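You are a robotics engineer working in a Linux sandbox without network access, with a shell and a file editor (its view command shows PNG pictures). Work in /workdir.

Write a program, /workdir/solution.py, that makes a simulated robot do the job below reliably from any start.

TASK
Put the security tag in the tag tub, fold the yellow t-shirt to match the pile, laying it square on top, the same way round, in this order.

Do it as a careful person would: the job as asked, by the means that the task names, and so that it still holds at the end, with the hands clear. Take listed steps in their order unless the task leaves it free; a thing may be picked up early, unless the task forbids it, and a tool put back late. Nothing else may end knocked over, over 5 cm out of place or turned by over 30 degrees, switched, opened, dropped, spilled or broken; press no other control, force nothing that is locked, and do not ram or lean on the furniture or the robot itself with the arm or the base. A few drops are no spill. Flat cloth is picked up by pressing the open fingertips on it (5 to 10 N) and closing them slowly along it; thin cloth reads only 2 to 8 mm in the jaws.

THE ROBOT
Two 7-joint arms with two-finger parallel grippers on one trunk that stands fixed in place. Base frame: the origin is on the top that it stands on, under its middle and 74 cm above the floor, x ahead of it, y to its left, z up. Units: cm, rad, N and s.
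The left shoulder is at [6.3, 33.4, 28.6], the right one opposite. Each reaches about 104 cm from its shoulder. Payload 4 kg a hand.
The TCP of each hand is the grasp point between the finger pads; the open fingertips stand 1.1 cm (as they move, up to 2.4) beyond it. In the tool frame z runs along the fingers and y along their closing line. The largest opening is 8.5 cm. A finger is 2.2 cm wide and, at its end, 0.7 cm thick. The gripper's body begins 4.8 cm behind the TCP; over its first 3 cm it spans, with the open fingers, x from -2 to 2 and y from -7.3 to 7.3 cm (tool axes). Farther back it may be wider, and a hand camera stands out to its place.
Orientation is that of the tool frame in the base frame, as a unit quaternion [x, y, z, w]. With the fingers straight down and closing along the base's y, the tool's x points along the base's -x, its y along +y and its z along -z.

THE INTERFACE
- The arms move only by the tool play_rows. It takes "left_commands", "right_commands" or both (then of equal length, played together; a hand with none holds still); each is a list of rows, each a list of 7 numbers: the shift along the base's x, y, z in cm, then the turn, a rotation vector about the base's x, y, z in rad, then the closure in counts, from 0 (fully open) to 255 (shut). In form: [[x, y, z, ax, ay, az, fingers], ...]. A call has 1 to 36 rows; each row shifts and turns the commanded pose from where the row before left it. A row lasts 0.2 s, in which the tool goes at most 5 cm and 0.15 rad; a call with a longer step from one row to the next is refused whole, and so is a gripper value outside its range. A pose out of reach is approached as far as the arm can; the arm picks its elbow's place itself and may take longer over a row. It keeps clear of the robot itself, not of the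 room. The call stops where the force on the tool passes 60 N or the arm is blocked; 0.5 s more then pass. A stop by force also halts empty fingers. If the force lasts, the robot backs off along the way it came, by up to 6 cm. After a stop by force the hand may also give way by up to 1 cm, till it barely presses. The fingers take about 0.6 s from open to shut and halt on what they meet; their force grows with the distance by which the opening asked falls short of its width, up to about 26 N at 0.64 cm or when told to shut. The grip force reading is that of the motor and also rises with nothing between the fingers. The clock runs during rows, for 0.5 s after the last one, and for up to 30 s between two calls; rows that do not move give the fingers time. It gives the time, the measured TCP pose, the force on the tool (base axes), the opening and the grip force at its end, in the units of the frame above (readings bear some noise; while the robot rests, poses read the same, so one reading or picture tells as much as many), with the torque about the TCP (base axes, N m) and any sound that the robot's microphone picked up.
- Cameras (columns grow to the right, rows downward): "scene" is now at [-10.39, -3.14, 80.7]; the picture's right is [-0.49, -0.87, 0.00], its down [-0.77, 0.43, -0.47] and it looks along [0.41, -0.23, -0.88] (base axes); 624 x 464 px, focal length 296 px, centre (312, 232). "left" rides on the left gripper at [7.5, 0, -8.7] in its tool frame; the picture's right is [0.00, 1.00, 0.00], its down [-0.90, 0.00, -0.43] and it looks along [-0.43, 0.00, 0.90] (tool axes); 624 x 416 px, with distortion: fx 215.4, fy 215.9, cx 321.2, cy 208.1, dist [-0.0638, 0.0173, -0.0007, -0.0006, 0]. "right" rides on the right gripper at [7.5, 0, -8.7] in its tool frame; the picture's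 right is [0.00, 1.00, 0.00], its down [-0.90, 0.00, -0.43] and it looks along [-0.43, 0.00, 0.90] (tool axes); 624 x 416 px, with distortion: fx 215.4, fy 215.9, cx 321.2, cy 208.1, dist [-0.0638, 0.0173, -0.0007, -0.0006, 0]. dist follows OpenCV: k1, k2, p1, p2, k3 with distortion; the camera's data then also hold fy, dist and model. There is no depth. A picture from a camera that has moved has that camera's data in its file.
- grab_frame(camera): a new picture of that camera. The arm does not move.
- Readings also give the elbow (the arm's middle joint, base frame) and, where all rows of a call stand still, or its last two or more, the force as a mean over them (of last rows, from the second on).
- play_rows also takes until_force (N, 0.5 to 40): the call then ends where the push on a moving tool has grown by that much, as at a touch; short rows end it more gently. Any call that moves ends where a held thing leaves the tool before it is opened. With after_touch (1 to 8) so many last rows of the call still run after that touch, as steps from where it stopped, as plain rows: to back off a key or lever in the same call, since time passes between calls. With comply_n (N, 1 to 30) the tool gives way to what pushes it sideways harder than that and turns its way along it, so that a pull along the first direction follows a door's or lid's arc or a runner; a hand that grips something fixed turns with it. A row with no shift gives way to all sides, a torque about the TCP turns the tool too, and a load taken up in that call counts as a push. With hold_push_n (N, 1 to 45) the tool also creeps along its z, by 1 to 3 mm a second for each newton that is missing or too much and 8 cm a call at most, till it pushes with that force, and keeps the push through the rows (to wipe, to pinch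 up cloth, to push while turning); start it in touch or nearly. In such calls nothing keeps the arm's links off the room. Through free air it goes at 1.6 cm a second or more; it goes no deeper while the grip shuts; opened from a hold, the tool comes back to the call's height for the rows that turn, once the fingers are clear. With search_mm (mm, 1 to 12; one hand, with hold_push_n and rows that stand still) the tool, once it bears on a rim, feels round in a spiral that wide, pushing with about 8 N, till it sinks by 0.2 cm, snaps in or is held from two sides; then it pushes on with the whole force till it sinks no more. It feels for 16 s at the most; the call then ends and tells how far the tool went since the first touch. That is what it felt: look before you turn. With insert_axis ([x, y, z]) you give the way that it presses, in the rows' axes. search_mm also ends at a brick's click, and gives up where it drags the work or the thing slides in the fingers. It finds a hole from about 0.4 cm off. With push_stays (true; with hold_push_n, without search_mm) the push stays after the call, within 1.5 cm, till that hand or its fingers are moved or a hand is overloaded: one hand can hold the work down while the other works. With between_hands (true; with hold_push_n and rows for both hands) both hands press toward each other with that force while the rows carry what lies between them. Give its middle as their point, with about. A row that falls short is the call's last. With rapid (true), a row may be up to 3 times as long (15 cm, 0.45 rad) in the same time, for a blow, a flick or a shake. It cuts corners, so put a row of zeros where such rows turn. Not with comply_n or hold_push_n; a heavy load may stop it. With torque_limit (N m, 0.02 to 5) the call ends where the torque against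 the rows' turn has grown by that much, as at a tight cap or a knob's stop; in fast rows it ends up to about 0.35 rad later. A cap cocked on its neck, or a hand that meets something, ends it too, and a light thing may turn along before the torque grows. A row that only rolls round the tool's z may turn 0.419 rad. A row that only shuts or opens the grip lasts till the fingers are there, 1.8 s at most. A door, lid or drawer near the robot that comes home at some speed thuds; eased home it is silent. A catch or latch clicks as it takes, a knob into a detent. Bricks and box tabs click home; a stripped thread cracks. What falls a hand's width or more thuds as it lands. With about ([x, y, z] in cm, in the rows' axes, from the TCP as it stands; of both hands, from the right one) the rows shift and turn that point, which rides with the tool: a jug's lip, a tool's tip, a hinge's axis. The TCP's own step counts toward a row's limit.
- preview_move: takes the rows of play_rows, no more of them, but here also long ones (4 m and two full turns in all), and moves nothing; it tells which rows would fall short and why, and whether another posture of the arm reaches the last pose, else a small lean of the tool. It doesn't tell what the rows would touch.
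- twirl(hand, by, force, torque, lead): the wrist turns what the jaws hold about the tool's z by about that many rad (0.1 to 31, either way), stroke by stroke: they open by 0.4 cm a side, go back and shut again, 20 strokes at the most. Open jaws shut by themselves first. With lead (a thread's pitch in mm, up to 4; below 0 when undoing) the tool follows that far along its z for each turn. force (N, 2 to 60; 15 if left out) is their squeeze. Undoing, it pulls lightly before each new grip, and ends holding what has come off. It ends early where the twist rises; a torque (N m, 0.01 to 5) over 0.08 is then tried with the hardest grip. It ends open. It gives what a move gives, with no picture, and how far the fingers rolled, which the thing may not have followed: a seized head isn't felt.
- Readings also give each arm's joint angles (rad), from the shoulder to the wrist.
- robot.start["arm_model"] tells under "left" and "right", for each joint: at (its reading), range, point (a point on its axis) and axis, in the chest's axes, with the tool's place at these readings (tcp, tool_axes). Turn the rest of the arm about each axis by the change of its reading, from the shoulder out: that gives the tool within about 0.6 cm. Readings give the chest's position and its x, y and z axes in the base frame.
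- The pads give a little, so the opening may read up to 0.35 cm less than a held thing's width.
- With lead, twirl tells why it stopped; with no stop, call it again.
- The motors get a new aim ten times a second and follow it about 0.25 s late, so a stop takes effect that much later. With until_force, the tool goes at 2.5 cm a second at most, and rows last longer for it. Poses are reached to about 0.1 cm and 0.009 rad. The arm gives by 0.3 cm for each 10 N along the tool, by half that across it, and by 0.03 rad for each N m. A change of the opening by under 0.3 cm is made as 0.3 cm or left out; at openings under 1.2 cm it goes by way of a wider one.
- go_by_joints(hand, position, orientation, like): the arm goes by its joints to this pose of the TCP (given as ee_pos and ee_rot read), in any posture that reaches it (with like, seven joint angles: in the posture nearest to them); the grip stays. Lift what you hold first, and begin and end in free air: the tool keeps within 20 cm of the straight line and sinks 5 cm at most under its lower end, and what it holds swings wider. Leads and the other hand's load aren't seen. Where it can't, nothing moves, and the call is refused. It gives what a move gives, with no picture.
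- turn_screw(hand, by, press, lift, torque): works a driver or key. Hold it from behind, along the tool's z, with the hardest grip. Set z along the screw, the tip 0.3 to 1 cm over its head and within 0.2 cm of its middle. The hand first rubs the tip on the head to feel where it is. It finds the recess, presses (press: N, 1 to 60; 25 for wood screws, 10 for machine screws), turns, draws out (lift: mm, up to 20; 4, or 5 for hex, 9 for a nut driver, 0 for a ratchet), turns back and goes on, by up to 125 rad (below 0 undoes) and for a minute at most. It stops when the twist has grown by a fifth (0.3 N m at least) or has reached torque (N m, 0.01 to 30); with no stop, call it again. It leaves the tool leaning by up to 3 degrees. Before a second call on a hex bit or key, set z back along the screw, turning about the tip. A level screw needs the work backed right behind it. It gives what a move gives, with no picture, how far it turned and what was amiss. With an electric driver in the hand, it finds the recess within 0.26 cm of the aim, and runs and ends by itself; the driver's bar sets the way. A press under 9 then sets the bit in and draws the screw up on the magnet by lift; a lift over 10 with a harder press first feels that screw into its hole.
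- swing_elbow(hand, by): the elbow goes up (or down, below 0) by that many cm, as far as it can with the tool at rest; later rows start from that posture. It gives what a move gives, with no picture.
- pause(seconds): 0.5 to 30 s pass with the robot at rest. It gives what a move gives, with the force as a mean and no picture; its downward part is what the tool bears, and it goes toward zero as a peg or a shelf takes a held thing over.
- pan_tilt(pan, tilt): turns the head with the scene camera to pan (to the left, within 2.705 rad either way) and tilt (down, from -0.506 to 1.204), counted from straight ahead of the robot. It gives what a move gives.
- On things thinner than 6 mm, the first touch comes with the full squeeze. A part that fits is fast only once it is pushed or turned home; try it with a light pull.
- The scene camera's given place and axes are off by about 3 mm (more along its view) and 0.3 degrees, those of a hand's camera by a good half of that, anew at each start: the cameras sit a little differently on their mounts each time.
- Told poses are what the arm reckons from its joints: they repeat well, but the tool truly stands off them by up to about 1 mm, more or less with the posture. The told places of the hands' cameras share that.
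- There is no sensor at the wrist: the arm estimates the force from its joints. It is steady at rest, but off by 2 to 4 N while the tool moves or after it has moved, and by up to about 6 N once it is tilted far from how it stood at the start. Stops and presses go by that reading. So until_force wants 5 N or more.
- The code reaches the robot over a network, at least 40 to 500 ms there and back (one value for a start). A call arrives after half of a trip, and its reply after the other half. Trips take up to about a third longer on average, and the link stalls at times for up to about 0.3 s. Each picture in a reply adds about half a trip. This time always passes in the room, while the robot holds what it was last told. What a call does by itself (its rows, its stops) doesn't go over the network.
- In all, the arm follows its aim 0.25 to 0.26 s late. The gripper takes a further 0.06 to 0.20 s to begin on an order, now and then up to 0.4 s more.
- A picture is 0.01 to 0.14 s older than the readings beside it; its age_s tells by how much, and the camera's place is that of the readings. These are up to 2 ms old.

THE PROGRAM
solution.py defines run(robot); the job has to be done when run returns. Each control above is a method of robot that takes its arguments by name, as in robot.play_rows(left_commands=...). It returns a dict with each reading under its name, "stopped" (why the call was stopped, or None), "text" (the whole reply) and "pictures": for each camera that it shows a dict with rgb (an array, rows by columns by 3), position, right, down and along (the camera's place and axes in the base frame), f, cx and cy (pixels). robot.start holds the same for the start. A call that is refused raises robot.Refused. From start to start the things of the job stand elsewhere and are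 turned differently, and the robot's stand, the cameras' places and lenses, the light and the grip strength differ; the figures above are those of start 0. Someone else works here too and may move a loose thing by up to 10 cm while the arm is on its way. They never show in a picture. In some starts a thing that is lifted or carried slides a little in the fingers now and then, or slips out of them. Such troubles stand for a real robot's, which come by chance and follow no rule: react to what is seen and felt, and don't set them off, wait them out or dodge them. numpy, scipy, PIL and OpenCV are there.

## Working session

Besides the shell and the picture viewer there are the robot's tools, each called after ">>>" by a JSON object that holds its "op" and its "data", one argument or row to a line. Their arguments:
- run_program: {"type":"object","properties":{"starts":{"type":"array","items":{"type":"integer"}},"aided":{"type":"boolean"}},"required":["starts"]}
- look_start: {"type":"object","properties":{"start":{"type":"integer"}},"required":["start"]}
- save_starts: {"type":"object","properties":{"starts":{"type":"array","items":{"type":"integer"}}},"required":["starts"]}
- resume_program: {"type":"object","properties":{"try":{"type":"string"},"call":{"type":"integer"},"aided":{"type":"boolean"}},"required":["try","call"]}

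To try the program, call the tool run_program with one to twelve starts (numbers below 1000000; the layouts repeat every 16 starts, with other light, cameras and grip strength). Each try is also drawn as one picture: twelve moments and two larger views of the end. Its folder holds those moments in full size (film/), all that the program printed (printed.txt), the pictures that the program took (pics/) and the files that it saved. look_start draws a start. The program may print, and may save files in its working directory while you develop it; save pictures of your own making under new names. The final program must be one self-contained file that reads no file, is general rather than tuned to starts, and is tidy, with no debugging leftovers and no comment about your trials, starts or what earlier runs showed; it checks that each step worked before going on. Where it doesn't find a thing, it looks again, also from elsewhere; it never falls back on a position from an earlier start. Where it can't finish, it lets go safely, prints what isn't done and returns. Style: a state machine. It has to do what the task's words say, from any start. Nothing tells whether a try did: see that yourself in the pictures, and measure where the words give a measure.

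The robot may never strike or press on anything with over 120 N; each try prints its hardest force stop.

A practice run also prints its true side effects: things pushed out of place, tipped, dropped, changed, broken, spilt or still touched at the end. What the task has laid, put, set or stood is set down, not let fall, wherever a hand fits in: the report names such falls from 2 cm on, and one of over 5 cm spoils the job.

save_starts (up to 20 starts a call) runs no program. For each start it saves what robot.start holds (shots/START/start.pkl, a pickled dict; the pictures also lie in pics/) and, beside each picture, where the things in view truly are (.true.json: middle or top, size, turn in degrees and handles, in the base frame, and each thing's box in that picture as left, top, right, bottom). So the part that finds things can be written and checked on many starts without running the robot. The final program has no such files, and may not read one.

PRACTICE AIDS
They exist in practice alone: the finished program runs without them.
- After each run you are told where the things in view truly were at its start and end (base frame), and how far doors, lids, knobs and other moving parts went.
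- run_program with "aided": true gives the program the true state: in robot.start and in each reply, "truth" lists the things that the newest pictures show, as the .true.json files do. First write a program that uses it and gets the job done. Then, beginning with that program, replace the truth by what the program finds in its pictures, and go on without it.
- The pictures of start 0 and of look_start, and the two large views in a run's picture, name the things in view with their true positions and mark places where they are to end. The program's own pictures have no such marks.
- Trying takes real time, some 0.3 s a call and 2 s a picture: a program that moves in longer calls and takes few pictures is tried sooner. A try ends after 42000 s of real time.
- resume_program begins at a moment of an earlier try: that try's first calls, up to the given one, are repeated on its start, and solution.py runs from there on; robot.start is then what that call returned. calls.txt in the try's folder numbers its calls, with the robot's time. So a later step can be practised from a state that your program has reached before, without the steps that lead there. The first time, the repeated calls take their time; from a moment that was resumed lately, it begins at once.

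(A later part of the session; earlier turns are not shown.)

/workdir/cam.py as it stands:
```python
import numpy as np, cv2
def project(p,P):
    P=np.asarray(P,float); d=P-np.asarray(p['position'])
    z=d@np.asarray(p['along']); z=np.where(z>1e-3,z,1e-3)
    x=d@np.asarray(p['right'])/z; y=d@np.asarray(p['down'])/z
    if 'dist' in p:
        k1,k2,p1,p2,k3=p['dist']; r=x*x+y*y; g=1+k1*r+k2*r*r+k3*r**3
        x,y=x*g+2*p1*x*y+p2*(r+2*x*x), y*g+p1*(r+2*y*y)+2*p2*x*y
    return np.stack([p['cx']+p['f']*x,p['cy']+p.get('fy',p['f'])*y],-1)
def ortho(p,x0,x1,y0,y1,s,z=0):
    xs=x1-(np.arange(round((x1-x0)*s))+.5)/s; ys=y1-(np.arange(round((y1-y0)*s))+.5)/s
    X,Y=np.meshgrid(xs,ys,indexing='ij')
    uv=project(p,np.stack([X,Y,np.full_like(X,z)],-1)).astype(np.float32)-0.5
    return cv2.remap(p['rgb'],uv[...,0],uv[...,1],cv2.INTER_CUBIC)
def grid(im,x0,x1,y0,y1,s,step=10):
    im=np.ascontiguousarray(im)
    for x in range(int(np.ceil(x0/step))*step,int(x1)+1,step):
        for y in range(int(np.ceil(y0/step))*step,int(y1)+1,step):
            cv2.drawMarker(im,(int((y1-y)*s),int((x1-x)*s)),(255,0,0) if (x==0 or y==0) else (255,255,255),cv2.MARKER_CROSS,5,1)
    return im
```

```bash
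cd /workdir; python stage.py 015 fold_sides:0,fold_sides:1,take_shoulders:0 6 300 27 0.5 12 13 1 5 7 8 10 6; cp v/m.png v/a.png; python stage.py 015 take_hem:0,fold_sides:0,fold_sides:1,take_shoulders:0 4 330 27 0.5 2 4 9 11; cp v/m.png v/b.png; cat runs/015_start12/log.txt | cut -c1-260 | sed -n 1,200p | tail -75
```

```text
#37 t=109.2 real=15   l [40.1,57.9,28.0] 195 [0,0] F2 w2.67 q[0.2,0.5,1.4,1.6,-0.5,1.5,0.9] n23 r [40.0,-58.0,28.1] 165 [0,0] F2 w2.67 q[-0.2,0.3,0.6,1.5,-0.2,1.3,0.6] n23
== fold_sides
#38 t=None real=2 grab_frame scene
#39 t=113.2 real=8   l [30.5,27.6,15.0] 180 [-2,0] F2 w4.08 q[1.4,0.5,1.7,2.3,-0.6,1.0,0.6] n15 r [32.1,-10.2,15.2] 180 [0,0] F3 w4.05 q[0.9,0.3,0.2,2.0,-0.1,0.8,-0.7] n15
#40 t=119.6 real=13 go_by_joints  l [30.4,27.7,15.0] 180 [-2,0] F3 w4.08 q[-0.2,0.1,-0.5,2.2,0.1,0.8,-0.3]
#41 t=124.1 real=187   l [30.4,27.6,0.3] 180 [-2,0] F9 w0.33 q[0.1,0.6,-0.2,2.5,0.5,0.2,-0.7] n13 r [32.2,-10.1,0.4] 180 [0,0] F6 w0.35 q[0.8,0.6,0.1,2.2,-0.2,0.3,-0.5] n13
      shirt hem [[15.2, -8.6, 2.2], [16.4, 21.8, 3.2]] slv [[28.3, 27.6, 0.2], [34.0, -8.7, 0.8]] neck [39.6, 7.9, 1.0] top 4.5 open 0.62
#42 t=125.4 real=105   l [32.4,28.7,2.0] 180 [0,0] F1 w0.33 q[-0.0,0.5,-0.2,2.4,0.4,0.3,-0.6] n3 r [32.4,-10.3,2.1] 180 [0,0] F2 w0.35 q[0.8,0.6,0.1,2.2,-0.2,0.4,-0.5] n3
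      shirt hem [[16.1, -7.5, 2.3], [18.2, 22.8, 3.3]] slv [[30.3, 28.7, 1.8], [34.4, -9.0, 2.3]] neck [39.9, 8.4, 0.4] top 4.5 open 0.61
#43 t=128.2 real=161   l [34.4,8.2,2.0] 180 [1,25] F1 w0.33 q[0.8,0.8,-0.2,1.7,0.5,1.0,-1.3] n11 r [32.4,-10.4,2.1] 180 [0,23] F1 w0.35 q[-0.1,0.7,-0.6,2.4,-0.3,0.0,-0.1] n11
      shirt hem [[15.9, -7.6, 2.3], [21.9, 20.4, 3.6]] slv [[32.3, 8.3, 1.8], [34.4, -9.2, 2.6]] neck [41.4, 6.5, 0.3] top 4.7 open 0.49
#44 t=130.2 real=113   l [34.4,7.1,10.8] 180 [0,25] F1 w2.73 q[0.8,0.7,-0.3,1.6,0.4,1.3,-1.2] n7
      shirt hem [[15.9, -7.6, 2.3], [21.7, 20.6, 3.3]] slv [[32.1, 8.5, 2.2], [34.4, -9.2, 2.6]] neck [41.4, 6.5, 0.3] top 4.9 open 0.5
#45 t=134.4 real=219   l [40.1,57.9,28.1] 195 [0,0] F1 w2.73 q[-0.6,0.3,0.0,1.5,-0.0,1.3,0.4] n14
#46 t=None real=5 grab_frame scene
#47 t=138.0 real=121   r [34.4,10.3,2.1] 180 [0,-25] F1 w0.35 q[1.2,1.1,0.2,1.0,0.1,1.4,-1.1] n13
      shirt hem [[21.2, -5.2, 2.0], [21.6, 20.6, 3.3]] slv [[32.1, 9.0, 1.1], [36.6, 10.1, 1.3]] neck [41.5, 6.8, 0.3] top 4.5 open 0.36
#48 t=140.8 real=45   r [34.4,11.3,10.9] 180 [0,-25] F1 w2.75 q[1.2,1.0,0.2,0.9,0.1,1.6,-1.1] n7
      shirt hem [[21.1, -5.4, 2.0], [21.5, 20.6, 3.3]] slv [[32.1, 9.0, 1.4], [36.1, 10.0, 1.7]] neck [41.5, 7.0, 0.3] top 4.4 open 0.37
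#49 t=145.0 real=9   r [39.9,-58.0,28.1] 165 [0,0] F1 w2.75 q[-0.3,0.3,0.4,1.6,-0.1,1.3,0.5] n18
== fetch_pile
#50 t=147.4 real=6   l [28.0,62.6,29.9] 234 [-3,-4] F1 w2.73 q[-0.8,0.2,0.2,1.6,-0.0,1.4,0.1] n8
#51 t=None real=2 grab_frame left
#52 t=150.1 real=6   l [22.7,73.0,15.1] 283 [1,-6] F2 w5.95 q[-1.0,0.5,0.4,1.7,-0.3,1.1,-0.4] n8
#53 t=152.3 real=5   l [23.0,72.1,0.2] 283 [1,-6] F1 w5.95 q[-1.0,0.7,0.3,1.8,-0.4,0.7,-0.2] n4
#54 t=156.9 real=27   l [27.5,51.9,0.1] 283 [1,-6] F1 w5.95 q[-0.7,0.6,0.2,2.3,-0.6,0.4,-0.4] n20
      pile [29.7, 41.5]194 [29.0, 41.7]195 [28.5, 41.2]193
#55 t=158.7 real=6   l [26.5,56.4,15.1] 283 [1,-6] F1 w5.95 q[-0.6,0.2,0.4,2.1,-0.2,0.9,-0.6] n5
#56 t=161.7 real=6   l [35.6,45.4,29.4] 202 [-9,-4] F1 w5.95 q[-0.3,0.2,0.1,1.6,-0.0,1.5,0.0] n12
#57 t=None real=2 grab_frame left
#58 t=163.6 real=4   l [40.0,58.0,28.1] 195 [0,0] F1 w5.95 q[-0.5,0.3,0.2,1.5,-0.0,1.3,0.4] n4
== take_shoulders
#59 t=None real=1 grab_frame scene
#60 t=168.9 real=11   l [40.1,13.8,15.1] 270 [0,-18] F1 w6.28 q[0.3,0.3,0.1,2.0,-0.5,0.8,-1.5] n16 r [40.1,3.8,15.1] 270 [0,26] F1 w6.25 q[0.3,0.5,-0.4,1.9,-0.4,0.6,1.3] n16
#61 t=172.2 real=73   l [40.1,13.9,0.7] 270 [0,-18] F8 w0.45 q[0.1,0.7,-0.2,2.2,-0.7,0.3,-1.2] n13 r [40.1,3.5,0.8] 270 [0,26] F4 w0.33 q[0.3,0.8,-0.4,2.0,-0.4,0.2,1.4] n13
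      shirt hem [[22.2, -5.4, 2.1], [23.7, 21.0, 3.4]] slv [[34.5, 9.0, 1.6], [38.3, 9.8, 2.0]] neck [40.8, 6.6, 1.3] top 4.6 open 0.34
== hang
#62 t=176.2 real=114   l [32.1,14.0,47.1] 270 [0,-28] F2 w0.45 q[0.0,-0.1,-0.1,1.5,-0.5,1.7,-1.8] n17 r [32.1,3.4,47.1] 270 [0,36] F2 w0.33 q[-0.1,0.0,-0.7,1.4,-0.5,1.3,1.0] n17
      shirt hem [[26.8, -0.3, 9.0], [26.1, 6.6, 11.3]] slv [[30.3, 8.5, 41.5], [28.8, 8.6, 39.8]] neck [32.7, 6.4, 47.7] top 48.9 open 0.1
#63 t=None real=5 grab_frame scene
      shirt hem [[26.9, -0.1, 9.0], [26.5, 6.5, 11.3]] slv [[30.4, 8.6, 41.5], [29.5, 9.0, 39.8]] neck [32.7, 6.4, 47.7] top 48.9 open 0.1
== lay_on_pile
#64 t=180.7 real=122   l [22.3,45.4,47.4] 285 [7,-27] F3 w0.45 q[0.4,-0.2,1.2,1.4,-0.2,2.0,-1.1] n16 r [25.2,35.1,47.4] 285 [-10,38] F3 w0.33 q[0.9,0.7,-0.7,0.6,0.1,1.3,0.5] n16
      shirt hem [[22.7, 32.9, 9.0], [18.3, 37.7, 11.4]] slv [[21.8, 39.6, 41.8], [19.6, 37.7, 39.9]] neck [24.9, 38.2, 48.0] top 49.2 open 0.1
      pile [29.7, 41.5]194
#65 t=None real=4 grab_frame scene
      shirt hem [[21.4, 32.3, 9.1], [18.0, 37.8, 11.4]] slv [[21.7, 39.6, 41.8], [19.8, 37.7, 39.7]] neck [24.9, 38.2, 48.0] top 49.2 open 0.1
#66 t=184.3 real=105   l [39.3,50.0,27.9] 285 [7,-27] F1 w0.45 q[1.5,-0.5,2.0,1.6,0.0,1.4,-1.4] n14 r [42.1,39.8,27.9] 285 [-8,40] F2 w0.33 q[0.7,1.0,-0.7,0.6,0.1,1.1,0.8] n14
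      shirt hem [[24.5, 33.5, 6.4], [21.1, 40.0, 7.5]] slv [[37.9, 44.0, 22.7], [37.7, 34.7, 20.9]] neck [41.8, 42.8, 28.6] top 29.7 open 0.24
      pile [29.7, 41.5]194 [29.0, 41.7]195 [28.5, 41.2]193
#67 t=None real=4 grab_frame scene
      shirt hem [[24.5, 33.5, 6.4], [21.1, 40.0, 7.5]] slv [[38.0, 44.2, 22.6], [38.0, 34.9, 20.5]] neck [41.8, 42.8, 28.6] top 29.7 open 0.23
#68 t=188.0 real=140   l [21.4,45.1,9.2] 285 [7,-27] F2 w0.45 q[1.2,-0.6,2.1,2.3,0.2,0.8,-1.1] n14 r [24.2,34.9,9.2] 285 [-9,35] F3 w0.33 q[0.8,0.9,-0.6,1.5,0.2,0.4,0.6] n14
      shirt hem [[24.6, 33.6, 6.8], [20.8, 40.1, 6.8]] slv [[25.6, 41.0, 9.5], [28.3, 31.6, 7.0]] neck [23.8, 38.0, 10.1] top 11.6 open 0.2
#69 t=None real=6 grab_frame scene
#70 t=190.4 real=75   l [19.2,44.5,17.9] 285 [8,-27] F2 w2.73 q[0.8,-0.4,1.8,2.3,0.0,1.1,-0.9] n7 r [22.0,34.2,18.1] 285 [-10,35] F2 w2.73 q[0.8,0.8,-0.7,1.4,0.2,0.5,0.5] n7
      shirt hem [[24.7, 33.6, 6.8], [20.8, 39.9, 7.0]] slv [[25.8, 41.0, 9.9], [28.5, 31.6, 7.0]] neck [19.8, 36.7, 6.9] top 11.5 open 0.22
#71 t=191.4 real=13   l [17.5,50.3,24.0] 285 [8,-27] F1 w2.73 q[0.7,-0.4,1.8,2.0,0.0,1.4,-0.8] n2 r [23.6,28.4,24.0] 285 [-10,35] F2 w2.73 q[0.6,0.6,-0.8,1.5,0.1,0.6,0.6] n2
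#72 t=197.2 real=13   r [40.2,-57.9,28.1] 165 [0,0] F1 w2.73 q[-0.7,0.3,-0.2,1.5,0.0,1.3,0.3] n22
== inspect
#73 t=200.9 real=8   l [35.6,44.0,29.4] 200 [-14,-5] F2 w2.73 q[1.8,-0.6,1.7,1.6,0.4,1.7,-0.6] n15
#74 t=207.2 real=15 go_by_joints  l [35.6,44.1,29.4] 200 [-14,-5] F1 w2.73 q[-0.3,0.2,0.0,1.6,-0.0,1.6,0.0]
#75 t=None real=2 grab_frame left
== return_pile
#76 t=210.5 real=5   l [33.6,28.7,15.1] 283 [-1,6] F3 w5.95 q[0.4,0.2,0.1,2.2,0.1,0.8,-2.1] n12
#77 t=211.9 real=3   l [33.3,29.6,0.1] 283 [-1,6] F2 w5.95 q[0.4,0.6,0.2,2.4,0.0,0.2,-2.1] n4
#78 t=215.7 real=97   l [28.6,50.6,0.1] 283 [-1,6] F1 w5.95 q[-0.5,0.6,0.1,2.4,0.3,0.1,-1.5] n16
      shirt hem [[20.4, 52.7, 6.8], [17.0, 59.3, 7.0]] slv [[22.1, 60.0, 9.9], [24.0, 50.4, 7.1]] neck [15.7, 56.1, 6.9] top 11.5 open 0.22
      pile [25.9, 60.2]189 [25.2, 59.9]191 [24.8, 59.7]190
#79 t=217.3 real=20   l [29.6,46.2,15.0] 283 [-1,6] F0 w5.95 q[-0.4,0.1,-0.0,2.3,0.1,0.8,-1.5] n5
      shirt hem [[20.4, 52.7, 6.8], [17.0, 59.2, 7.0]] slv [[22.1, 60.0, 9.9], [24.0, 50.4, 7.0]] neck [15.8, 56.1, 6.9] top 11.5 open 0.22
#80 t=220.4 real=7   l [28.5,62.3,34.2] 233 [-3,-4] F1 w5.95 q[-1.2,0.2,-0.3,1.4,0.1,1.6,-0.1] n11
#81 t=None real=2 grab_frame left
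== finish
#82 t=223.6 real=7   l [40.0,57.8,28.0] 195 [0,0] F3 w5.95 q[-1.0,0.3,-0.5,1.5,0.2,1.3,0.2] n8 r [40.1,-58.0,28.1] 165 [0,0] F1 w2.73 q[-0.8,0.3,-0.2,1.5,0.0,1.3,0.3] n8
```

View /workdir/v/a.png

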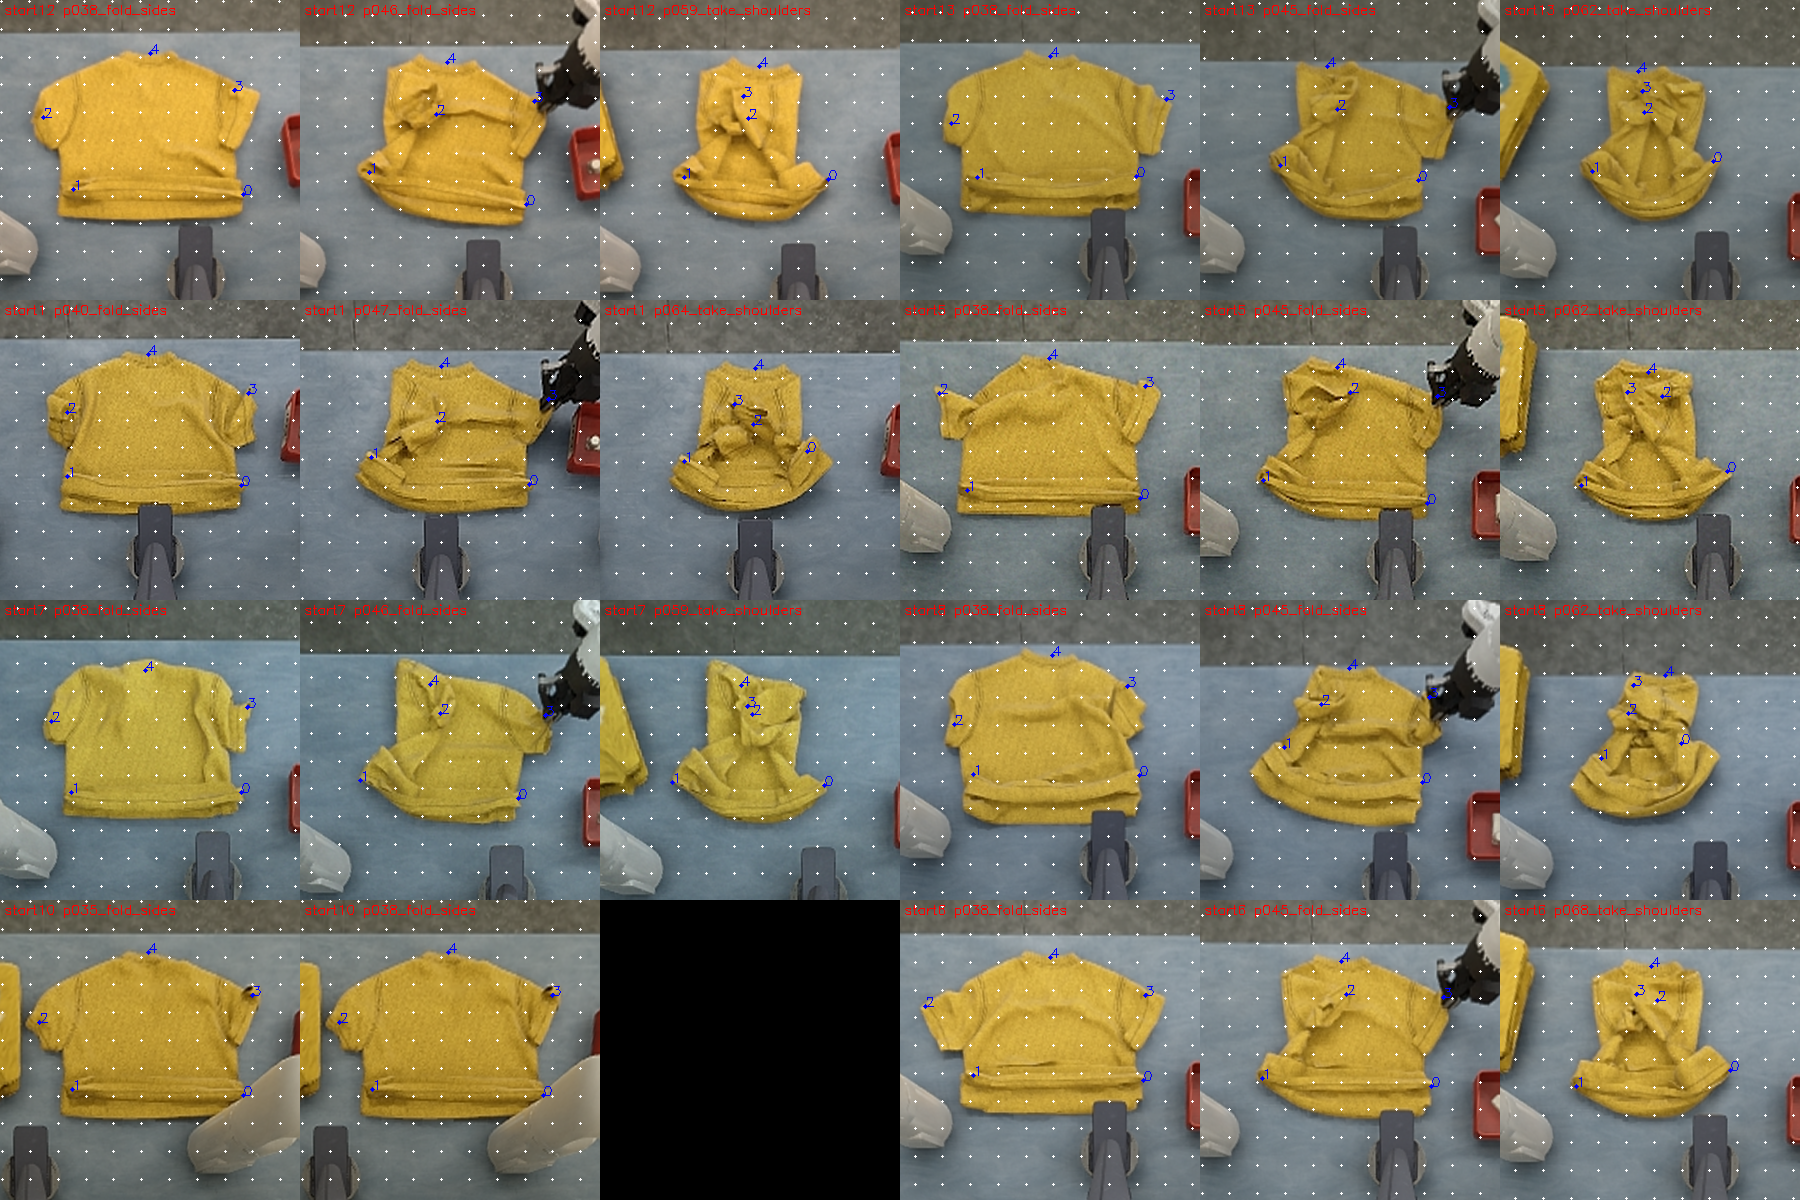

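View /workdir/v/b.png

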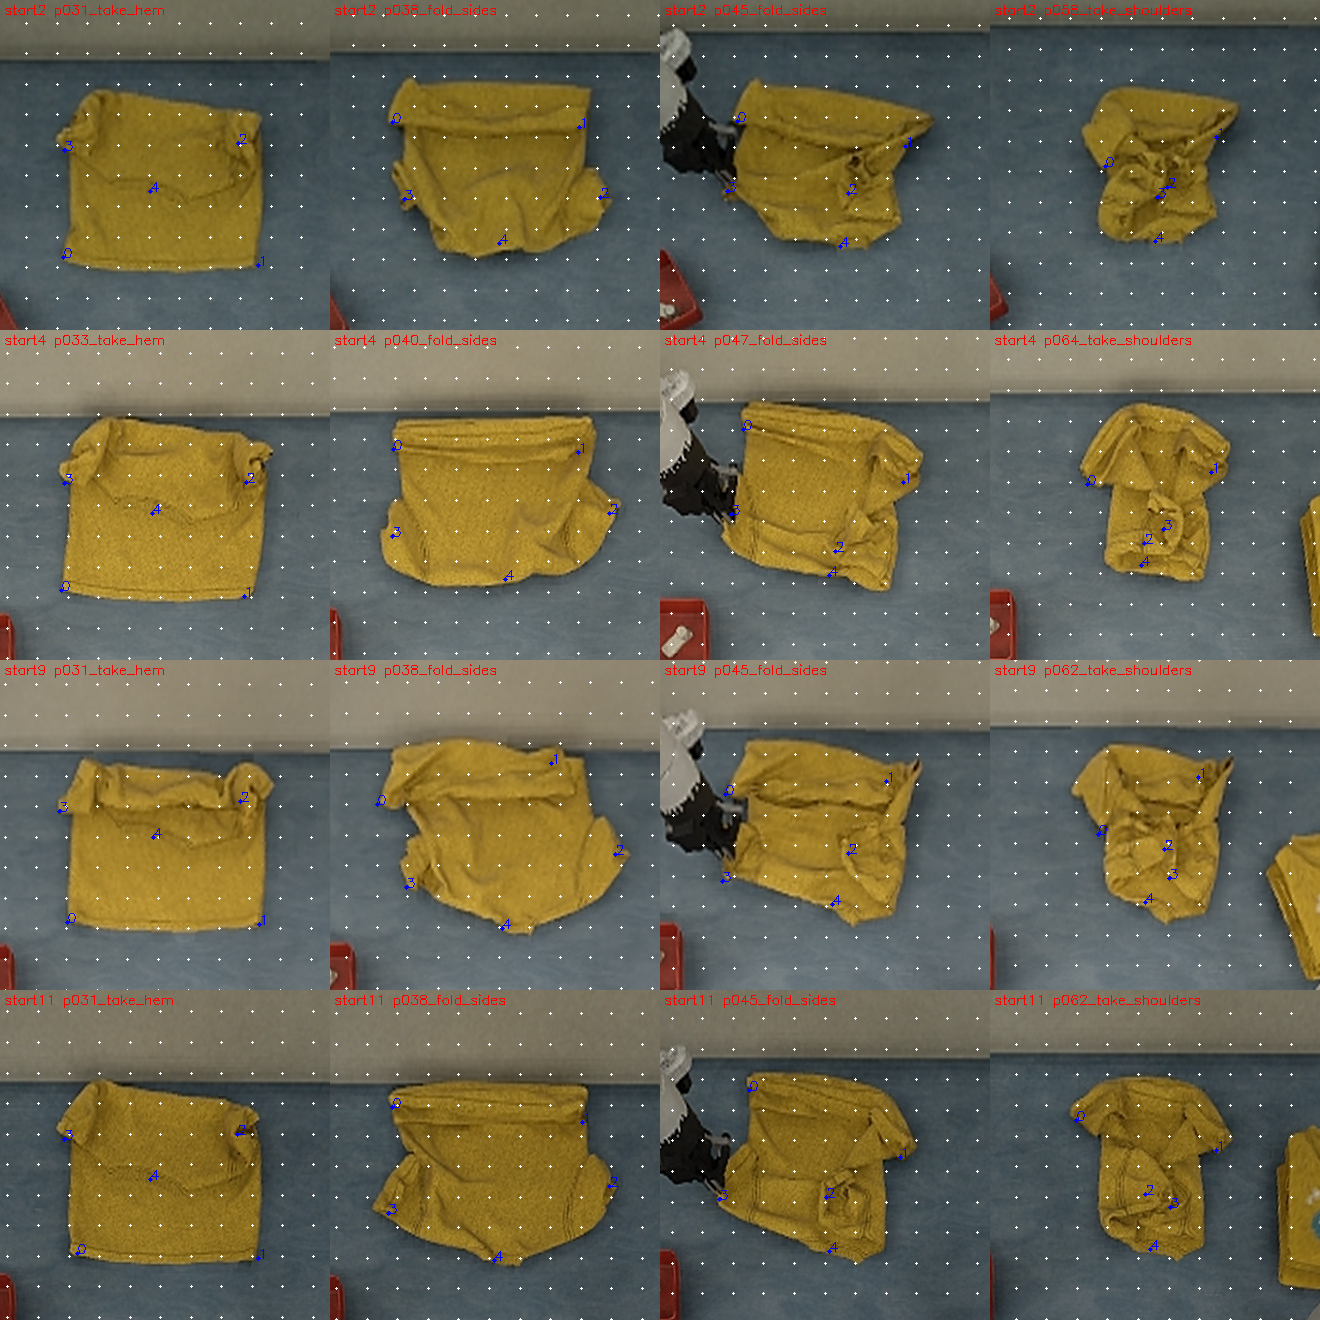

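```bash
cd /workdir; ls runs | tr '\n' ' '; echo; which gcc g++ cc clang; python -c "import numba" ; python -c "import mujoco"; sed -n 1,157p dev/e8.py | cut -c1-220; awk '{for(i=1;i<=NF;i++) if($i ~ /^real=/){split($i,a,"=");s+=a[2]}} /^==/{print $2, s}' runs/015_start12/log.txt | tr '\n' ' '
```

```text
002_start14 003_start14 004_start14 005_start14 006_start1 006_start10 006_start13 006_start2 006_start4 006_start6 008_start110 008_start126 008_start14 008_start142 008_start158 008_start174 008_start190 008_start30 008_start46 008_start62 008_start78 008_start94 010_start109 010_start125 010_start126 010_start13 010_start14 010_start45 010_start46 010_start61 010_start62 010_start77 010_start78 010_start94 012_start108 012_start110 012_start12 012_start14 012_start142 012_start156 012_start172 012_start190 012_start28 012_start30 012_start60 012_start62 013_start14 014_start0 014_start1 014_start10 014_start11 014_start2 014_start3 014_start4 014_start5 014_start6 014_start7 014_start8 014_start9 015_start1 015_start10 015_start11 015_start12 015_start13 015_start2 015_start4 015_start5 015_start6 015_start7 015_start8 015_start9 

FS = [313.5,249.3,265.7,238.1,298.4,321.9, 309.3,273.5,233.0,253.4,293.7,277.7]
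# starts 12,28,60,108,156,172, 14,30,62,110,142,190
def run(robot):
    k = variant(robot); b = Bot(robot); A = k < 6; k %= 6; print('variant', A, k)
    T = things(robot); sg = 1 if A else -1
    yc = 12 if A else -7
    H1, H2 = ('left', 'right') if A else ('right', 'left')
    tag, tub = T['security tag'], T['tag tub_top']
    PARK = {'left': (38, yc+38, 24), 'right': (38, yc-38, 24)}
    def park(): b.path(**{h: W(PARK[h], yaw=180, lean=(0,0)) for h in HANDS})
    p = tag['centre'][:2]; h = H2
    b.path(**{H1: W((26, 58, 34) if A else (30,-45,34), yaw=180)})
    b.go(h, W((*p, 18), yaw=b.best_yaw(h, (*p, 2), tag['yaw']), g=count(5.5)))
    b.go(h, W(z=0.3, lean=aim(h, (*p, 0.3), along=tag['yaw']), fix=True), W(g=255, fix=True), n=[1,4])
    p = tub['top'][:2]
    b.go(h, W(z=14), W((*p, 14), lean=(0,0), yaw=b.best_yaw(h, (*p, 2), tub['yaw'])), W(z=1.2), W(g=count(4.2)), W(z=20), n=[1,1,1,3,1])
    def pile(name):
        b.pic(H1, name)
        tops = [t for t in b.last.get('truth') or [] if 'folded' in t['name']]
        for t in tops: print('   box', t['centre'], t['yaw'])
        top = max(tops, key=lambda t: t['centre'][2]) if tops else {'centre': [25, 58] if A else [28.7, -44.5], 'yaw': 100 if A else -78}
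        return np.array(top['centre'][:2], float), unit(top['yaw']+90)
    def push(h, Pc, d, dist):
        p0 = Pc-d*15.5; yaw = b.best_yaw(h, (*p0, 0), azim(d))
        b.go(h, W((*p0, 20), yaw=yaw, lean=d*18, g=count(7.5)), W(z=0.1))
        b.go(h, W(d=(*(d*(dist+3)), 0)), v=1.5)
        b.go(h, W(d=(*(-d*3), 0)), W(z=22), W((*(Pc+d*dist), 34), yaw=180, lean=(0,0)))
    Pc, c = pile('pile')
    if A and k in (1, 4):
        push(H1, Pc, -c, 5); Pc, c = pile('pile2')
    b.head(0.1 if A else -0.1, 1.15)
    own = np.array(T['yellow t-shirt']['own_corners'])[:, :2]; a = azim(own[2]-own[0])
    p1, inw = own[2]+2.43*unit(a-12.4), a+156.8
    yaw = b.best_yaw(H1, (*p1, 0), inw); yawA = 270 if abs(wrap(yaw-inw)) < 90 else 90
    if not A: yawA += 180
    b.path(**{H1: W((*p1, 18), yaw=yaw), H2: W(PARK[H2], yaw=180+sg*50)})
    if not pinch(b, {H1: (p1, yaw)}): print('MISS'); return
    xh = 29
    b.go(H1, W((p1[0]+3, p1[1]+2, 22)), W((xh,yc-sg*15,49.5), yaw=yawA, lean=(0,0)), W(), n=[5,7,5])
    print('azimuth', azim(b.c[3]-b.c[0]))
    b.go(H1, W((xh,yc-sg*15,44)), W((xh,yc-sg*7,39.5)), W((xh,yc+sg*3,33.5)), W((xh,yc+sg*15,22.5)), v=3.5)
    p = b.pic('scene', 'a0')
    q = b.c[3][:2]; d = inward(p, q, 90*sg); print('inward', d)
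    if not pinch(b, {H2: (q+1.3*unit(d), d+180)}): print('MISS'); return
    X = (lambda x: x+5) if A else (lambda x: 56.5-x)
    dz = 6.5; half = 20.0
    b.path(**{H1: [W((32,yc+sg*17,31)), W((X(42),yc+sg*half,33.5)), W()], H2: [W((30,yc-sg*16,20), lean=(0,0)), W((X(42),yc-sg*half,33.5+dz), yaw=180+90*sg), W()]}, v=4, n=[1,1,3])
    lay = [(41,27.5,20,1),(36,23,20,1),(27,18.5,20,1),(20,13,19,.8),(17,6.5,16,.4),(16,1.5,14,0)]
    b.path(**{H1: [W((X(x),yc+sg*y,z)) for x,z,y,f in lay], H2: [W((X(x),yc-sg*y,z+dz*f)) for x,z,y,f in lay]}, v=3.5)
    b.path(**{h: [W(g=count(3), d=(0,0,0.6)), W(d=(0,0,10)), W((36,yc+SIDE[h]*32,22))] for h in HANDS}, n=[3,1,1])
    b.pic('scene', 'a2')
    e = sorted(b.c[:2, :2], key=lambda q: q[1]); R, L = e
    print('hem', L, R, norm(L-R))
    if norm(L-R) < 22: return
    u = (L-R)/norm(L-R); v = np.array([-u[1], u[0]])*sg
    if not pinch(b, {'left': (L-1.5*u+1.0*v, azim(u)), 'right': (R+1.5*u+1.0*v, azim(u)+180)}): print('MISS'); return
    half = (norm(L-R)-3)/2+0.3
    def both(pts, **kw):
        return b.path(**{h: [W((X(q[0]), yc+SIDE[h]*(q[2] if len(q) > 2 else half), q[1]), yaw=180-90*SIDE[h], lean=(0,0)) for q in pts] for h in HANDS}, **kw)
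    flat = not A and k == 4; gamma = k == 3
    if not A and not flat: X = lambda x: 61.5-x
    both([(29,12),(27,32),(30,44),(43,44),(43,44)], v=4, n=[1,1,1,1,3])
    b.pic('scene', 'a3')
    land = [(43,43),(37,40),(30,36.5),(22,31.5)]
    if flat: both(land+[(16,24),(9,15),(4,7),(3,0.8)], v=3.5)
    elif gamma: both(land+[(17,24),(14,18.5),(17,15),(24,10),(30,4),(32,1.0)], v=3.5)
    else: both(land+[(18,25),(15,18,12),(20,9,12),(16,1.5,12)], v=3.5)
    let_go(b, {h: np.array([sg*(1. if gamma else -1.), 0]) for h in HANDS}, sweep=1.5)
    park()
    p = b.pic('scene', 'a5')
    v = np.array([sg, 0.]); u = np.array([0, 1.])
    def outline(p):
        Q = yellow_pts(p, (X(26), yc), 26); Q = Q[np.abs(Q[:, 1]-yc) < 24]
        return Q@v, Q@u
    s, t = outline(p)
    top = np.percentile(s[np.abs(t-yc) < 8], 99.8)
    band = np.abs(top-s-17) < 1; uc = (t[band].min()+t[band].max())/2
    print('collar', top, 'centre', uc, 'body', t[band].max()-t[band].min())
    F = lambda U, D: v*(top-D)+u*(uc+U)
    def edge(p, sd, d0, d1):
        s, t = outline(p); m = (top-s > d0) & (top-s < d1); U = (t[m]-uc)*sd; e = U > U.max()-0.5
        return U.max(), float(np.mean(top-s[m][e]))
    def fold_pair(p, d0, d1, uf, width=5.0, lean=35):
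        E = {h: edge(p, SIDE[h], d0, d1) for h in HANDS}; print('edges', E)
        pinch(b, {h: (F(SIDE[h]*(E[h][0]-1.0), E[h][1]), 180) for h in HANDS}, width=width)
        for h in HANDS:
            sd = SIDE[h]; Ug = E[h][0]-1.0
            kw = {h: arc(b.pos(h), F(sd*(2*uf-Ug), E[h][1]), 0.8*(Ug-uf), lean=sd*u*lean)}
            if h == 'left': kw['right'] = [W(lean=u*f*lean) for f in (.3, .6, .9)]
            b.path(**kw, v=3)
            let_go(b, {h: -sd*u}, sweep=1.5)
            b.go(h, W(PARK[h], lean=(0,0)))
    uf = [9.4, 9.0, 9.4, 9.2, 9.2, 9.2][k]
    if gamma:
        fold_pair(p, 19, 21, uf-0.3); p = b.pic('scene', 'a6')
    if k == 5:
        fold_pair(p, 15, 17, uf-0.3, width=4.0); p = b.pic('scene', 'a6')
    fold_pair(p, 3, 13, uf, width=4.0 if k % 2 else 5.0)
    p = b.pic('scene', 'a7')
    if flat:
        fold_pair(p, 31, 33, uf-0.3, width=4.0); p = b.pic('scene', 'a6')
    far = H2; near = H1; yaw = 180+90*sg
    leans = lambda: {far: SIDE[far]*-u*34, near: SIDE[near]*-u*10}
    def two(points, width=5.0):
        b.path(**{h: W((*(points[h]+SIDE[h]*u*3), 14), yaw=yaw, lean=leans()[h], fix=True) for h in HANDS})
        return pinch(b, {h: (points[h], yaw, leans()[h]) for h in HANDS}, width=width)
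    t3 = gamma or (not A and k == 4)
    if not A and k == 4:
        s, t = outline(p); end = top-s[np.abs(t-uc) < 7].min()
        two({h: F(SIDE[h]*6.5, end-1.2) for h in HANDS})
        D = 2*(end-2.0-22.3)
        b.path(**{h: arc(b.pos(h), b.pos(h)[:2]+D*v, 0.38*D, zend=2, lean=v*35, base=leans()[h]) for h in HANDS}, v=3)
        let_go(b, {h: v for h in HANDS}, sweep=1.5)
        park(); p = b.pic('scene', 'a8')
    s, t = outline(p); ug = [6.5, 5.8, 7.2, 6.8, 6.5, 6.5][k]
    if t3:
        end = top-s[np.abs(t-uc) < 7].min(); band = np.abs(top-s-(end-4)) < 1
    else:
        band = np.abs(top-s-8) < 1
    um = (t[band].min()+t[band].max())/2-uc; print('strip', t[band].max()-t[band].min(), um)
    pts = {}
    for h in HANDS:
        m = np.abs(t-uc-um-SIDE[h]*ug) < 0.8
        pts[h] = F(um+SIDE[h]*ug, top-s[m].min()-1.5) if t3 else F(um+SIDE[h]*ug, top-s[m].max()+1.5)
    two(pts, 5.5)
    on_table = False
    if on_table: Pc, c = np.array([30., yc-6]), unit(180)
    z0 = 0 if on_table else 6.3
    n = np.array([-c[1], c[0]]); n *= np.sign(n[1])
    def carry(path, **kw):
        out = {h: [] for h in HANDS}
        for mid, z, nn, *lead in path:
            for h in HANDS:
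                wish = -SIDE[h]*nn*(34 if h == far else 10)+(lead[0] if lead else 0)
                out[h].append(W((*(mid+SIDE[h]*(ug+0.2)*nn), z), yaw=yaw+wrap(azim(nn)-90), lean=wish))
        return b.path(**out, **kw)
    m0 = (b.pos('left')+b.pos('right'))[:2]/2
    if t3:
        carry([(m0+v*3, 9, u), (m0+v*10, 20, u), (m0+v*12, 30, u)], v=4)
        b.pic('scene', 'a9')
        carry([(Pc+c*14, z0+24, n)]*2, v=4, n=[1,3])
        carry([(Pc+c*s_, z0+h_, n, c*l) for s_, h_, l in ((13,22,0),(9,19.5,0),(3,15.5,8),(-4,8.5,18),(-8,3.5,28),(-9.3,1.5,30))], v=3)
        let_go(b, {h: -c for h in HANDS}, sweep=1.5)
    else:
        carry([(m0-v*2, 8, u), (m0-v*8, 20, u), (m0-v*12, 34, u), (m0-v*12, 47, u), (m0-v*12, 47, u)], v=4, n=[1,1,1,1,3])
        b.pic('scene', 'a9')
        carry([((Pc+c*9+m0-v*12)/2+(4,0), 48, u)]+[(Pc+c*9, z0+41, n)]*2, v=4, n=[1,1,4])
        carry([(Pc+c*s_, z0+h_, n) for s_, h_ in ((5,38.2),(0,34.5),(-6,29),(-11,24),(-12,22.5))], v=3)
        b.pic('scene', 'a10')
        carry([(Pc+c*s_, z0+h_, n, -c*l) for s_, h_, l in ((-8,20,0),(-2,16,6),(4,10,16),(8,4,26),(9.3,1.8,30))], v=3)
        let_go(b, {h: c for h in HANDS}, sweep=1.5)
    b.path(**{near: [W(d=(0,0,8)), W((*(Pc+(6*0,0)), 32), yaw=180, lean=(0,0))], far: [W(d=(*(SIDE[far]*n*12),8)), W(PARK[far], yaw=180, lean=(0,0))]})
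    b.pic(near, 'b0')
    if not on_table and k in (0, 1, 4):
        b.pic('scene', 'b1')
        push(near, Pc, c*sg, 7); pile('b2')
survey  take_tag 21 place_tag 57 check_tag 89 plan_lane 105 take_sleeve 126 take_other_sleeve 328 spread 1273 take_hem 1768 lay_flat 1848 fold_sides 2256 fetch_pile 3244 take_shoulders 3308 hang 3393 lay_on_pile 3512 inspect 3994 return_pile 4019 finish 4153 which: no gcc in (/usr/local/sbin:/usr/local/bin:/usr/sbin:/usr/bin:/sbin:/bin)
which: no g++ in (/usr/local/sbin:/usr/local/bin:/usr/sbin:/usr/bin:/sbin:/bin)
which: no cc in (/usr/local/sbin:/usr/local/bin:/usr/sbin:/usr/bin:/sbin:/bin)
which: no clang in (/usr/local/sbin:/usr/local/bin:/usr/sbin:/usr/bin:/sbin:/bin)
Traceback (most recent call last):
  File "<string>", line 1, in <module>
    import numba
ModuleNotFoundError: No module named 'numba'
```

```bash
cd /workdir; python hangv.py 015 hang:0,lay_on_pile:0,lay_on_pile:1,lay_on_pile:2,inspect:0 5 360 24 12 2 11 4
```

```text
(no output)
```

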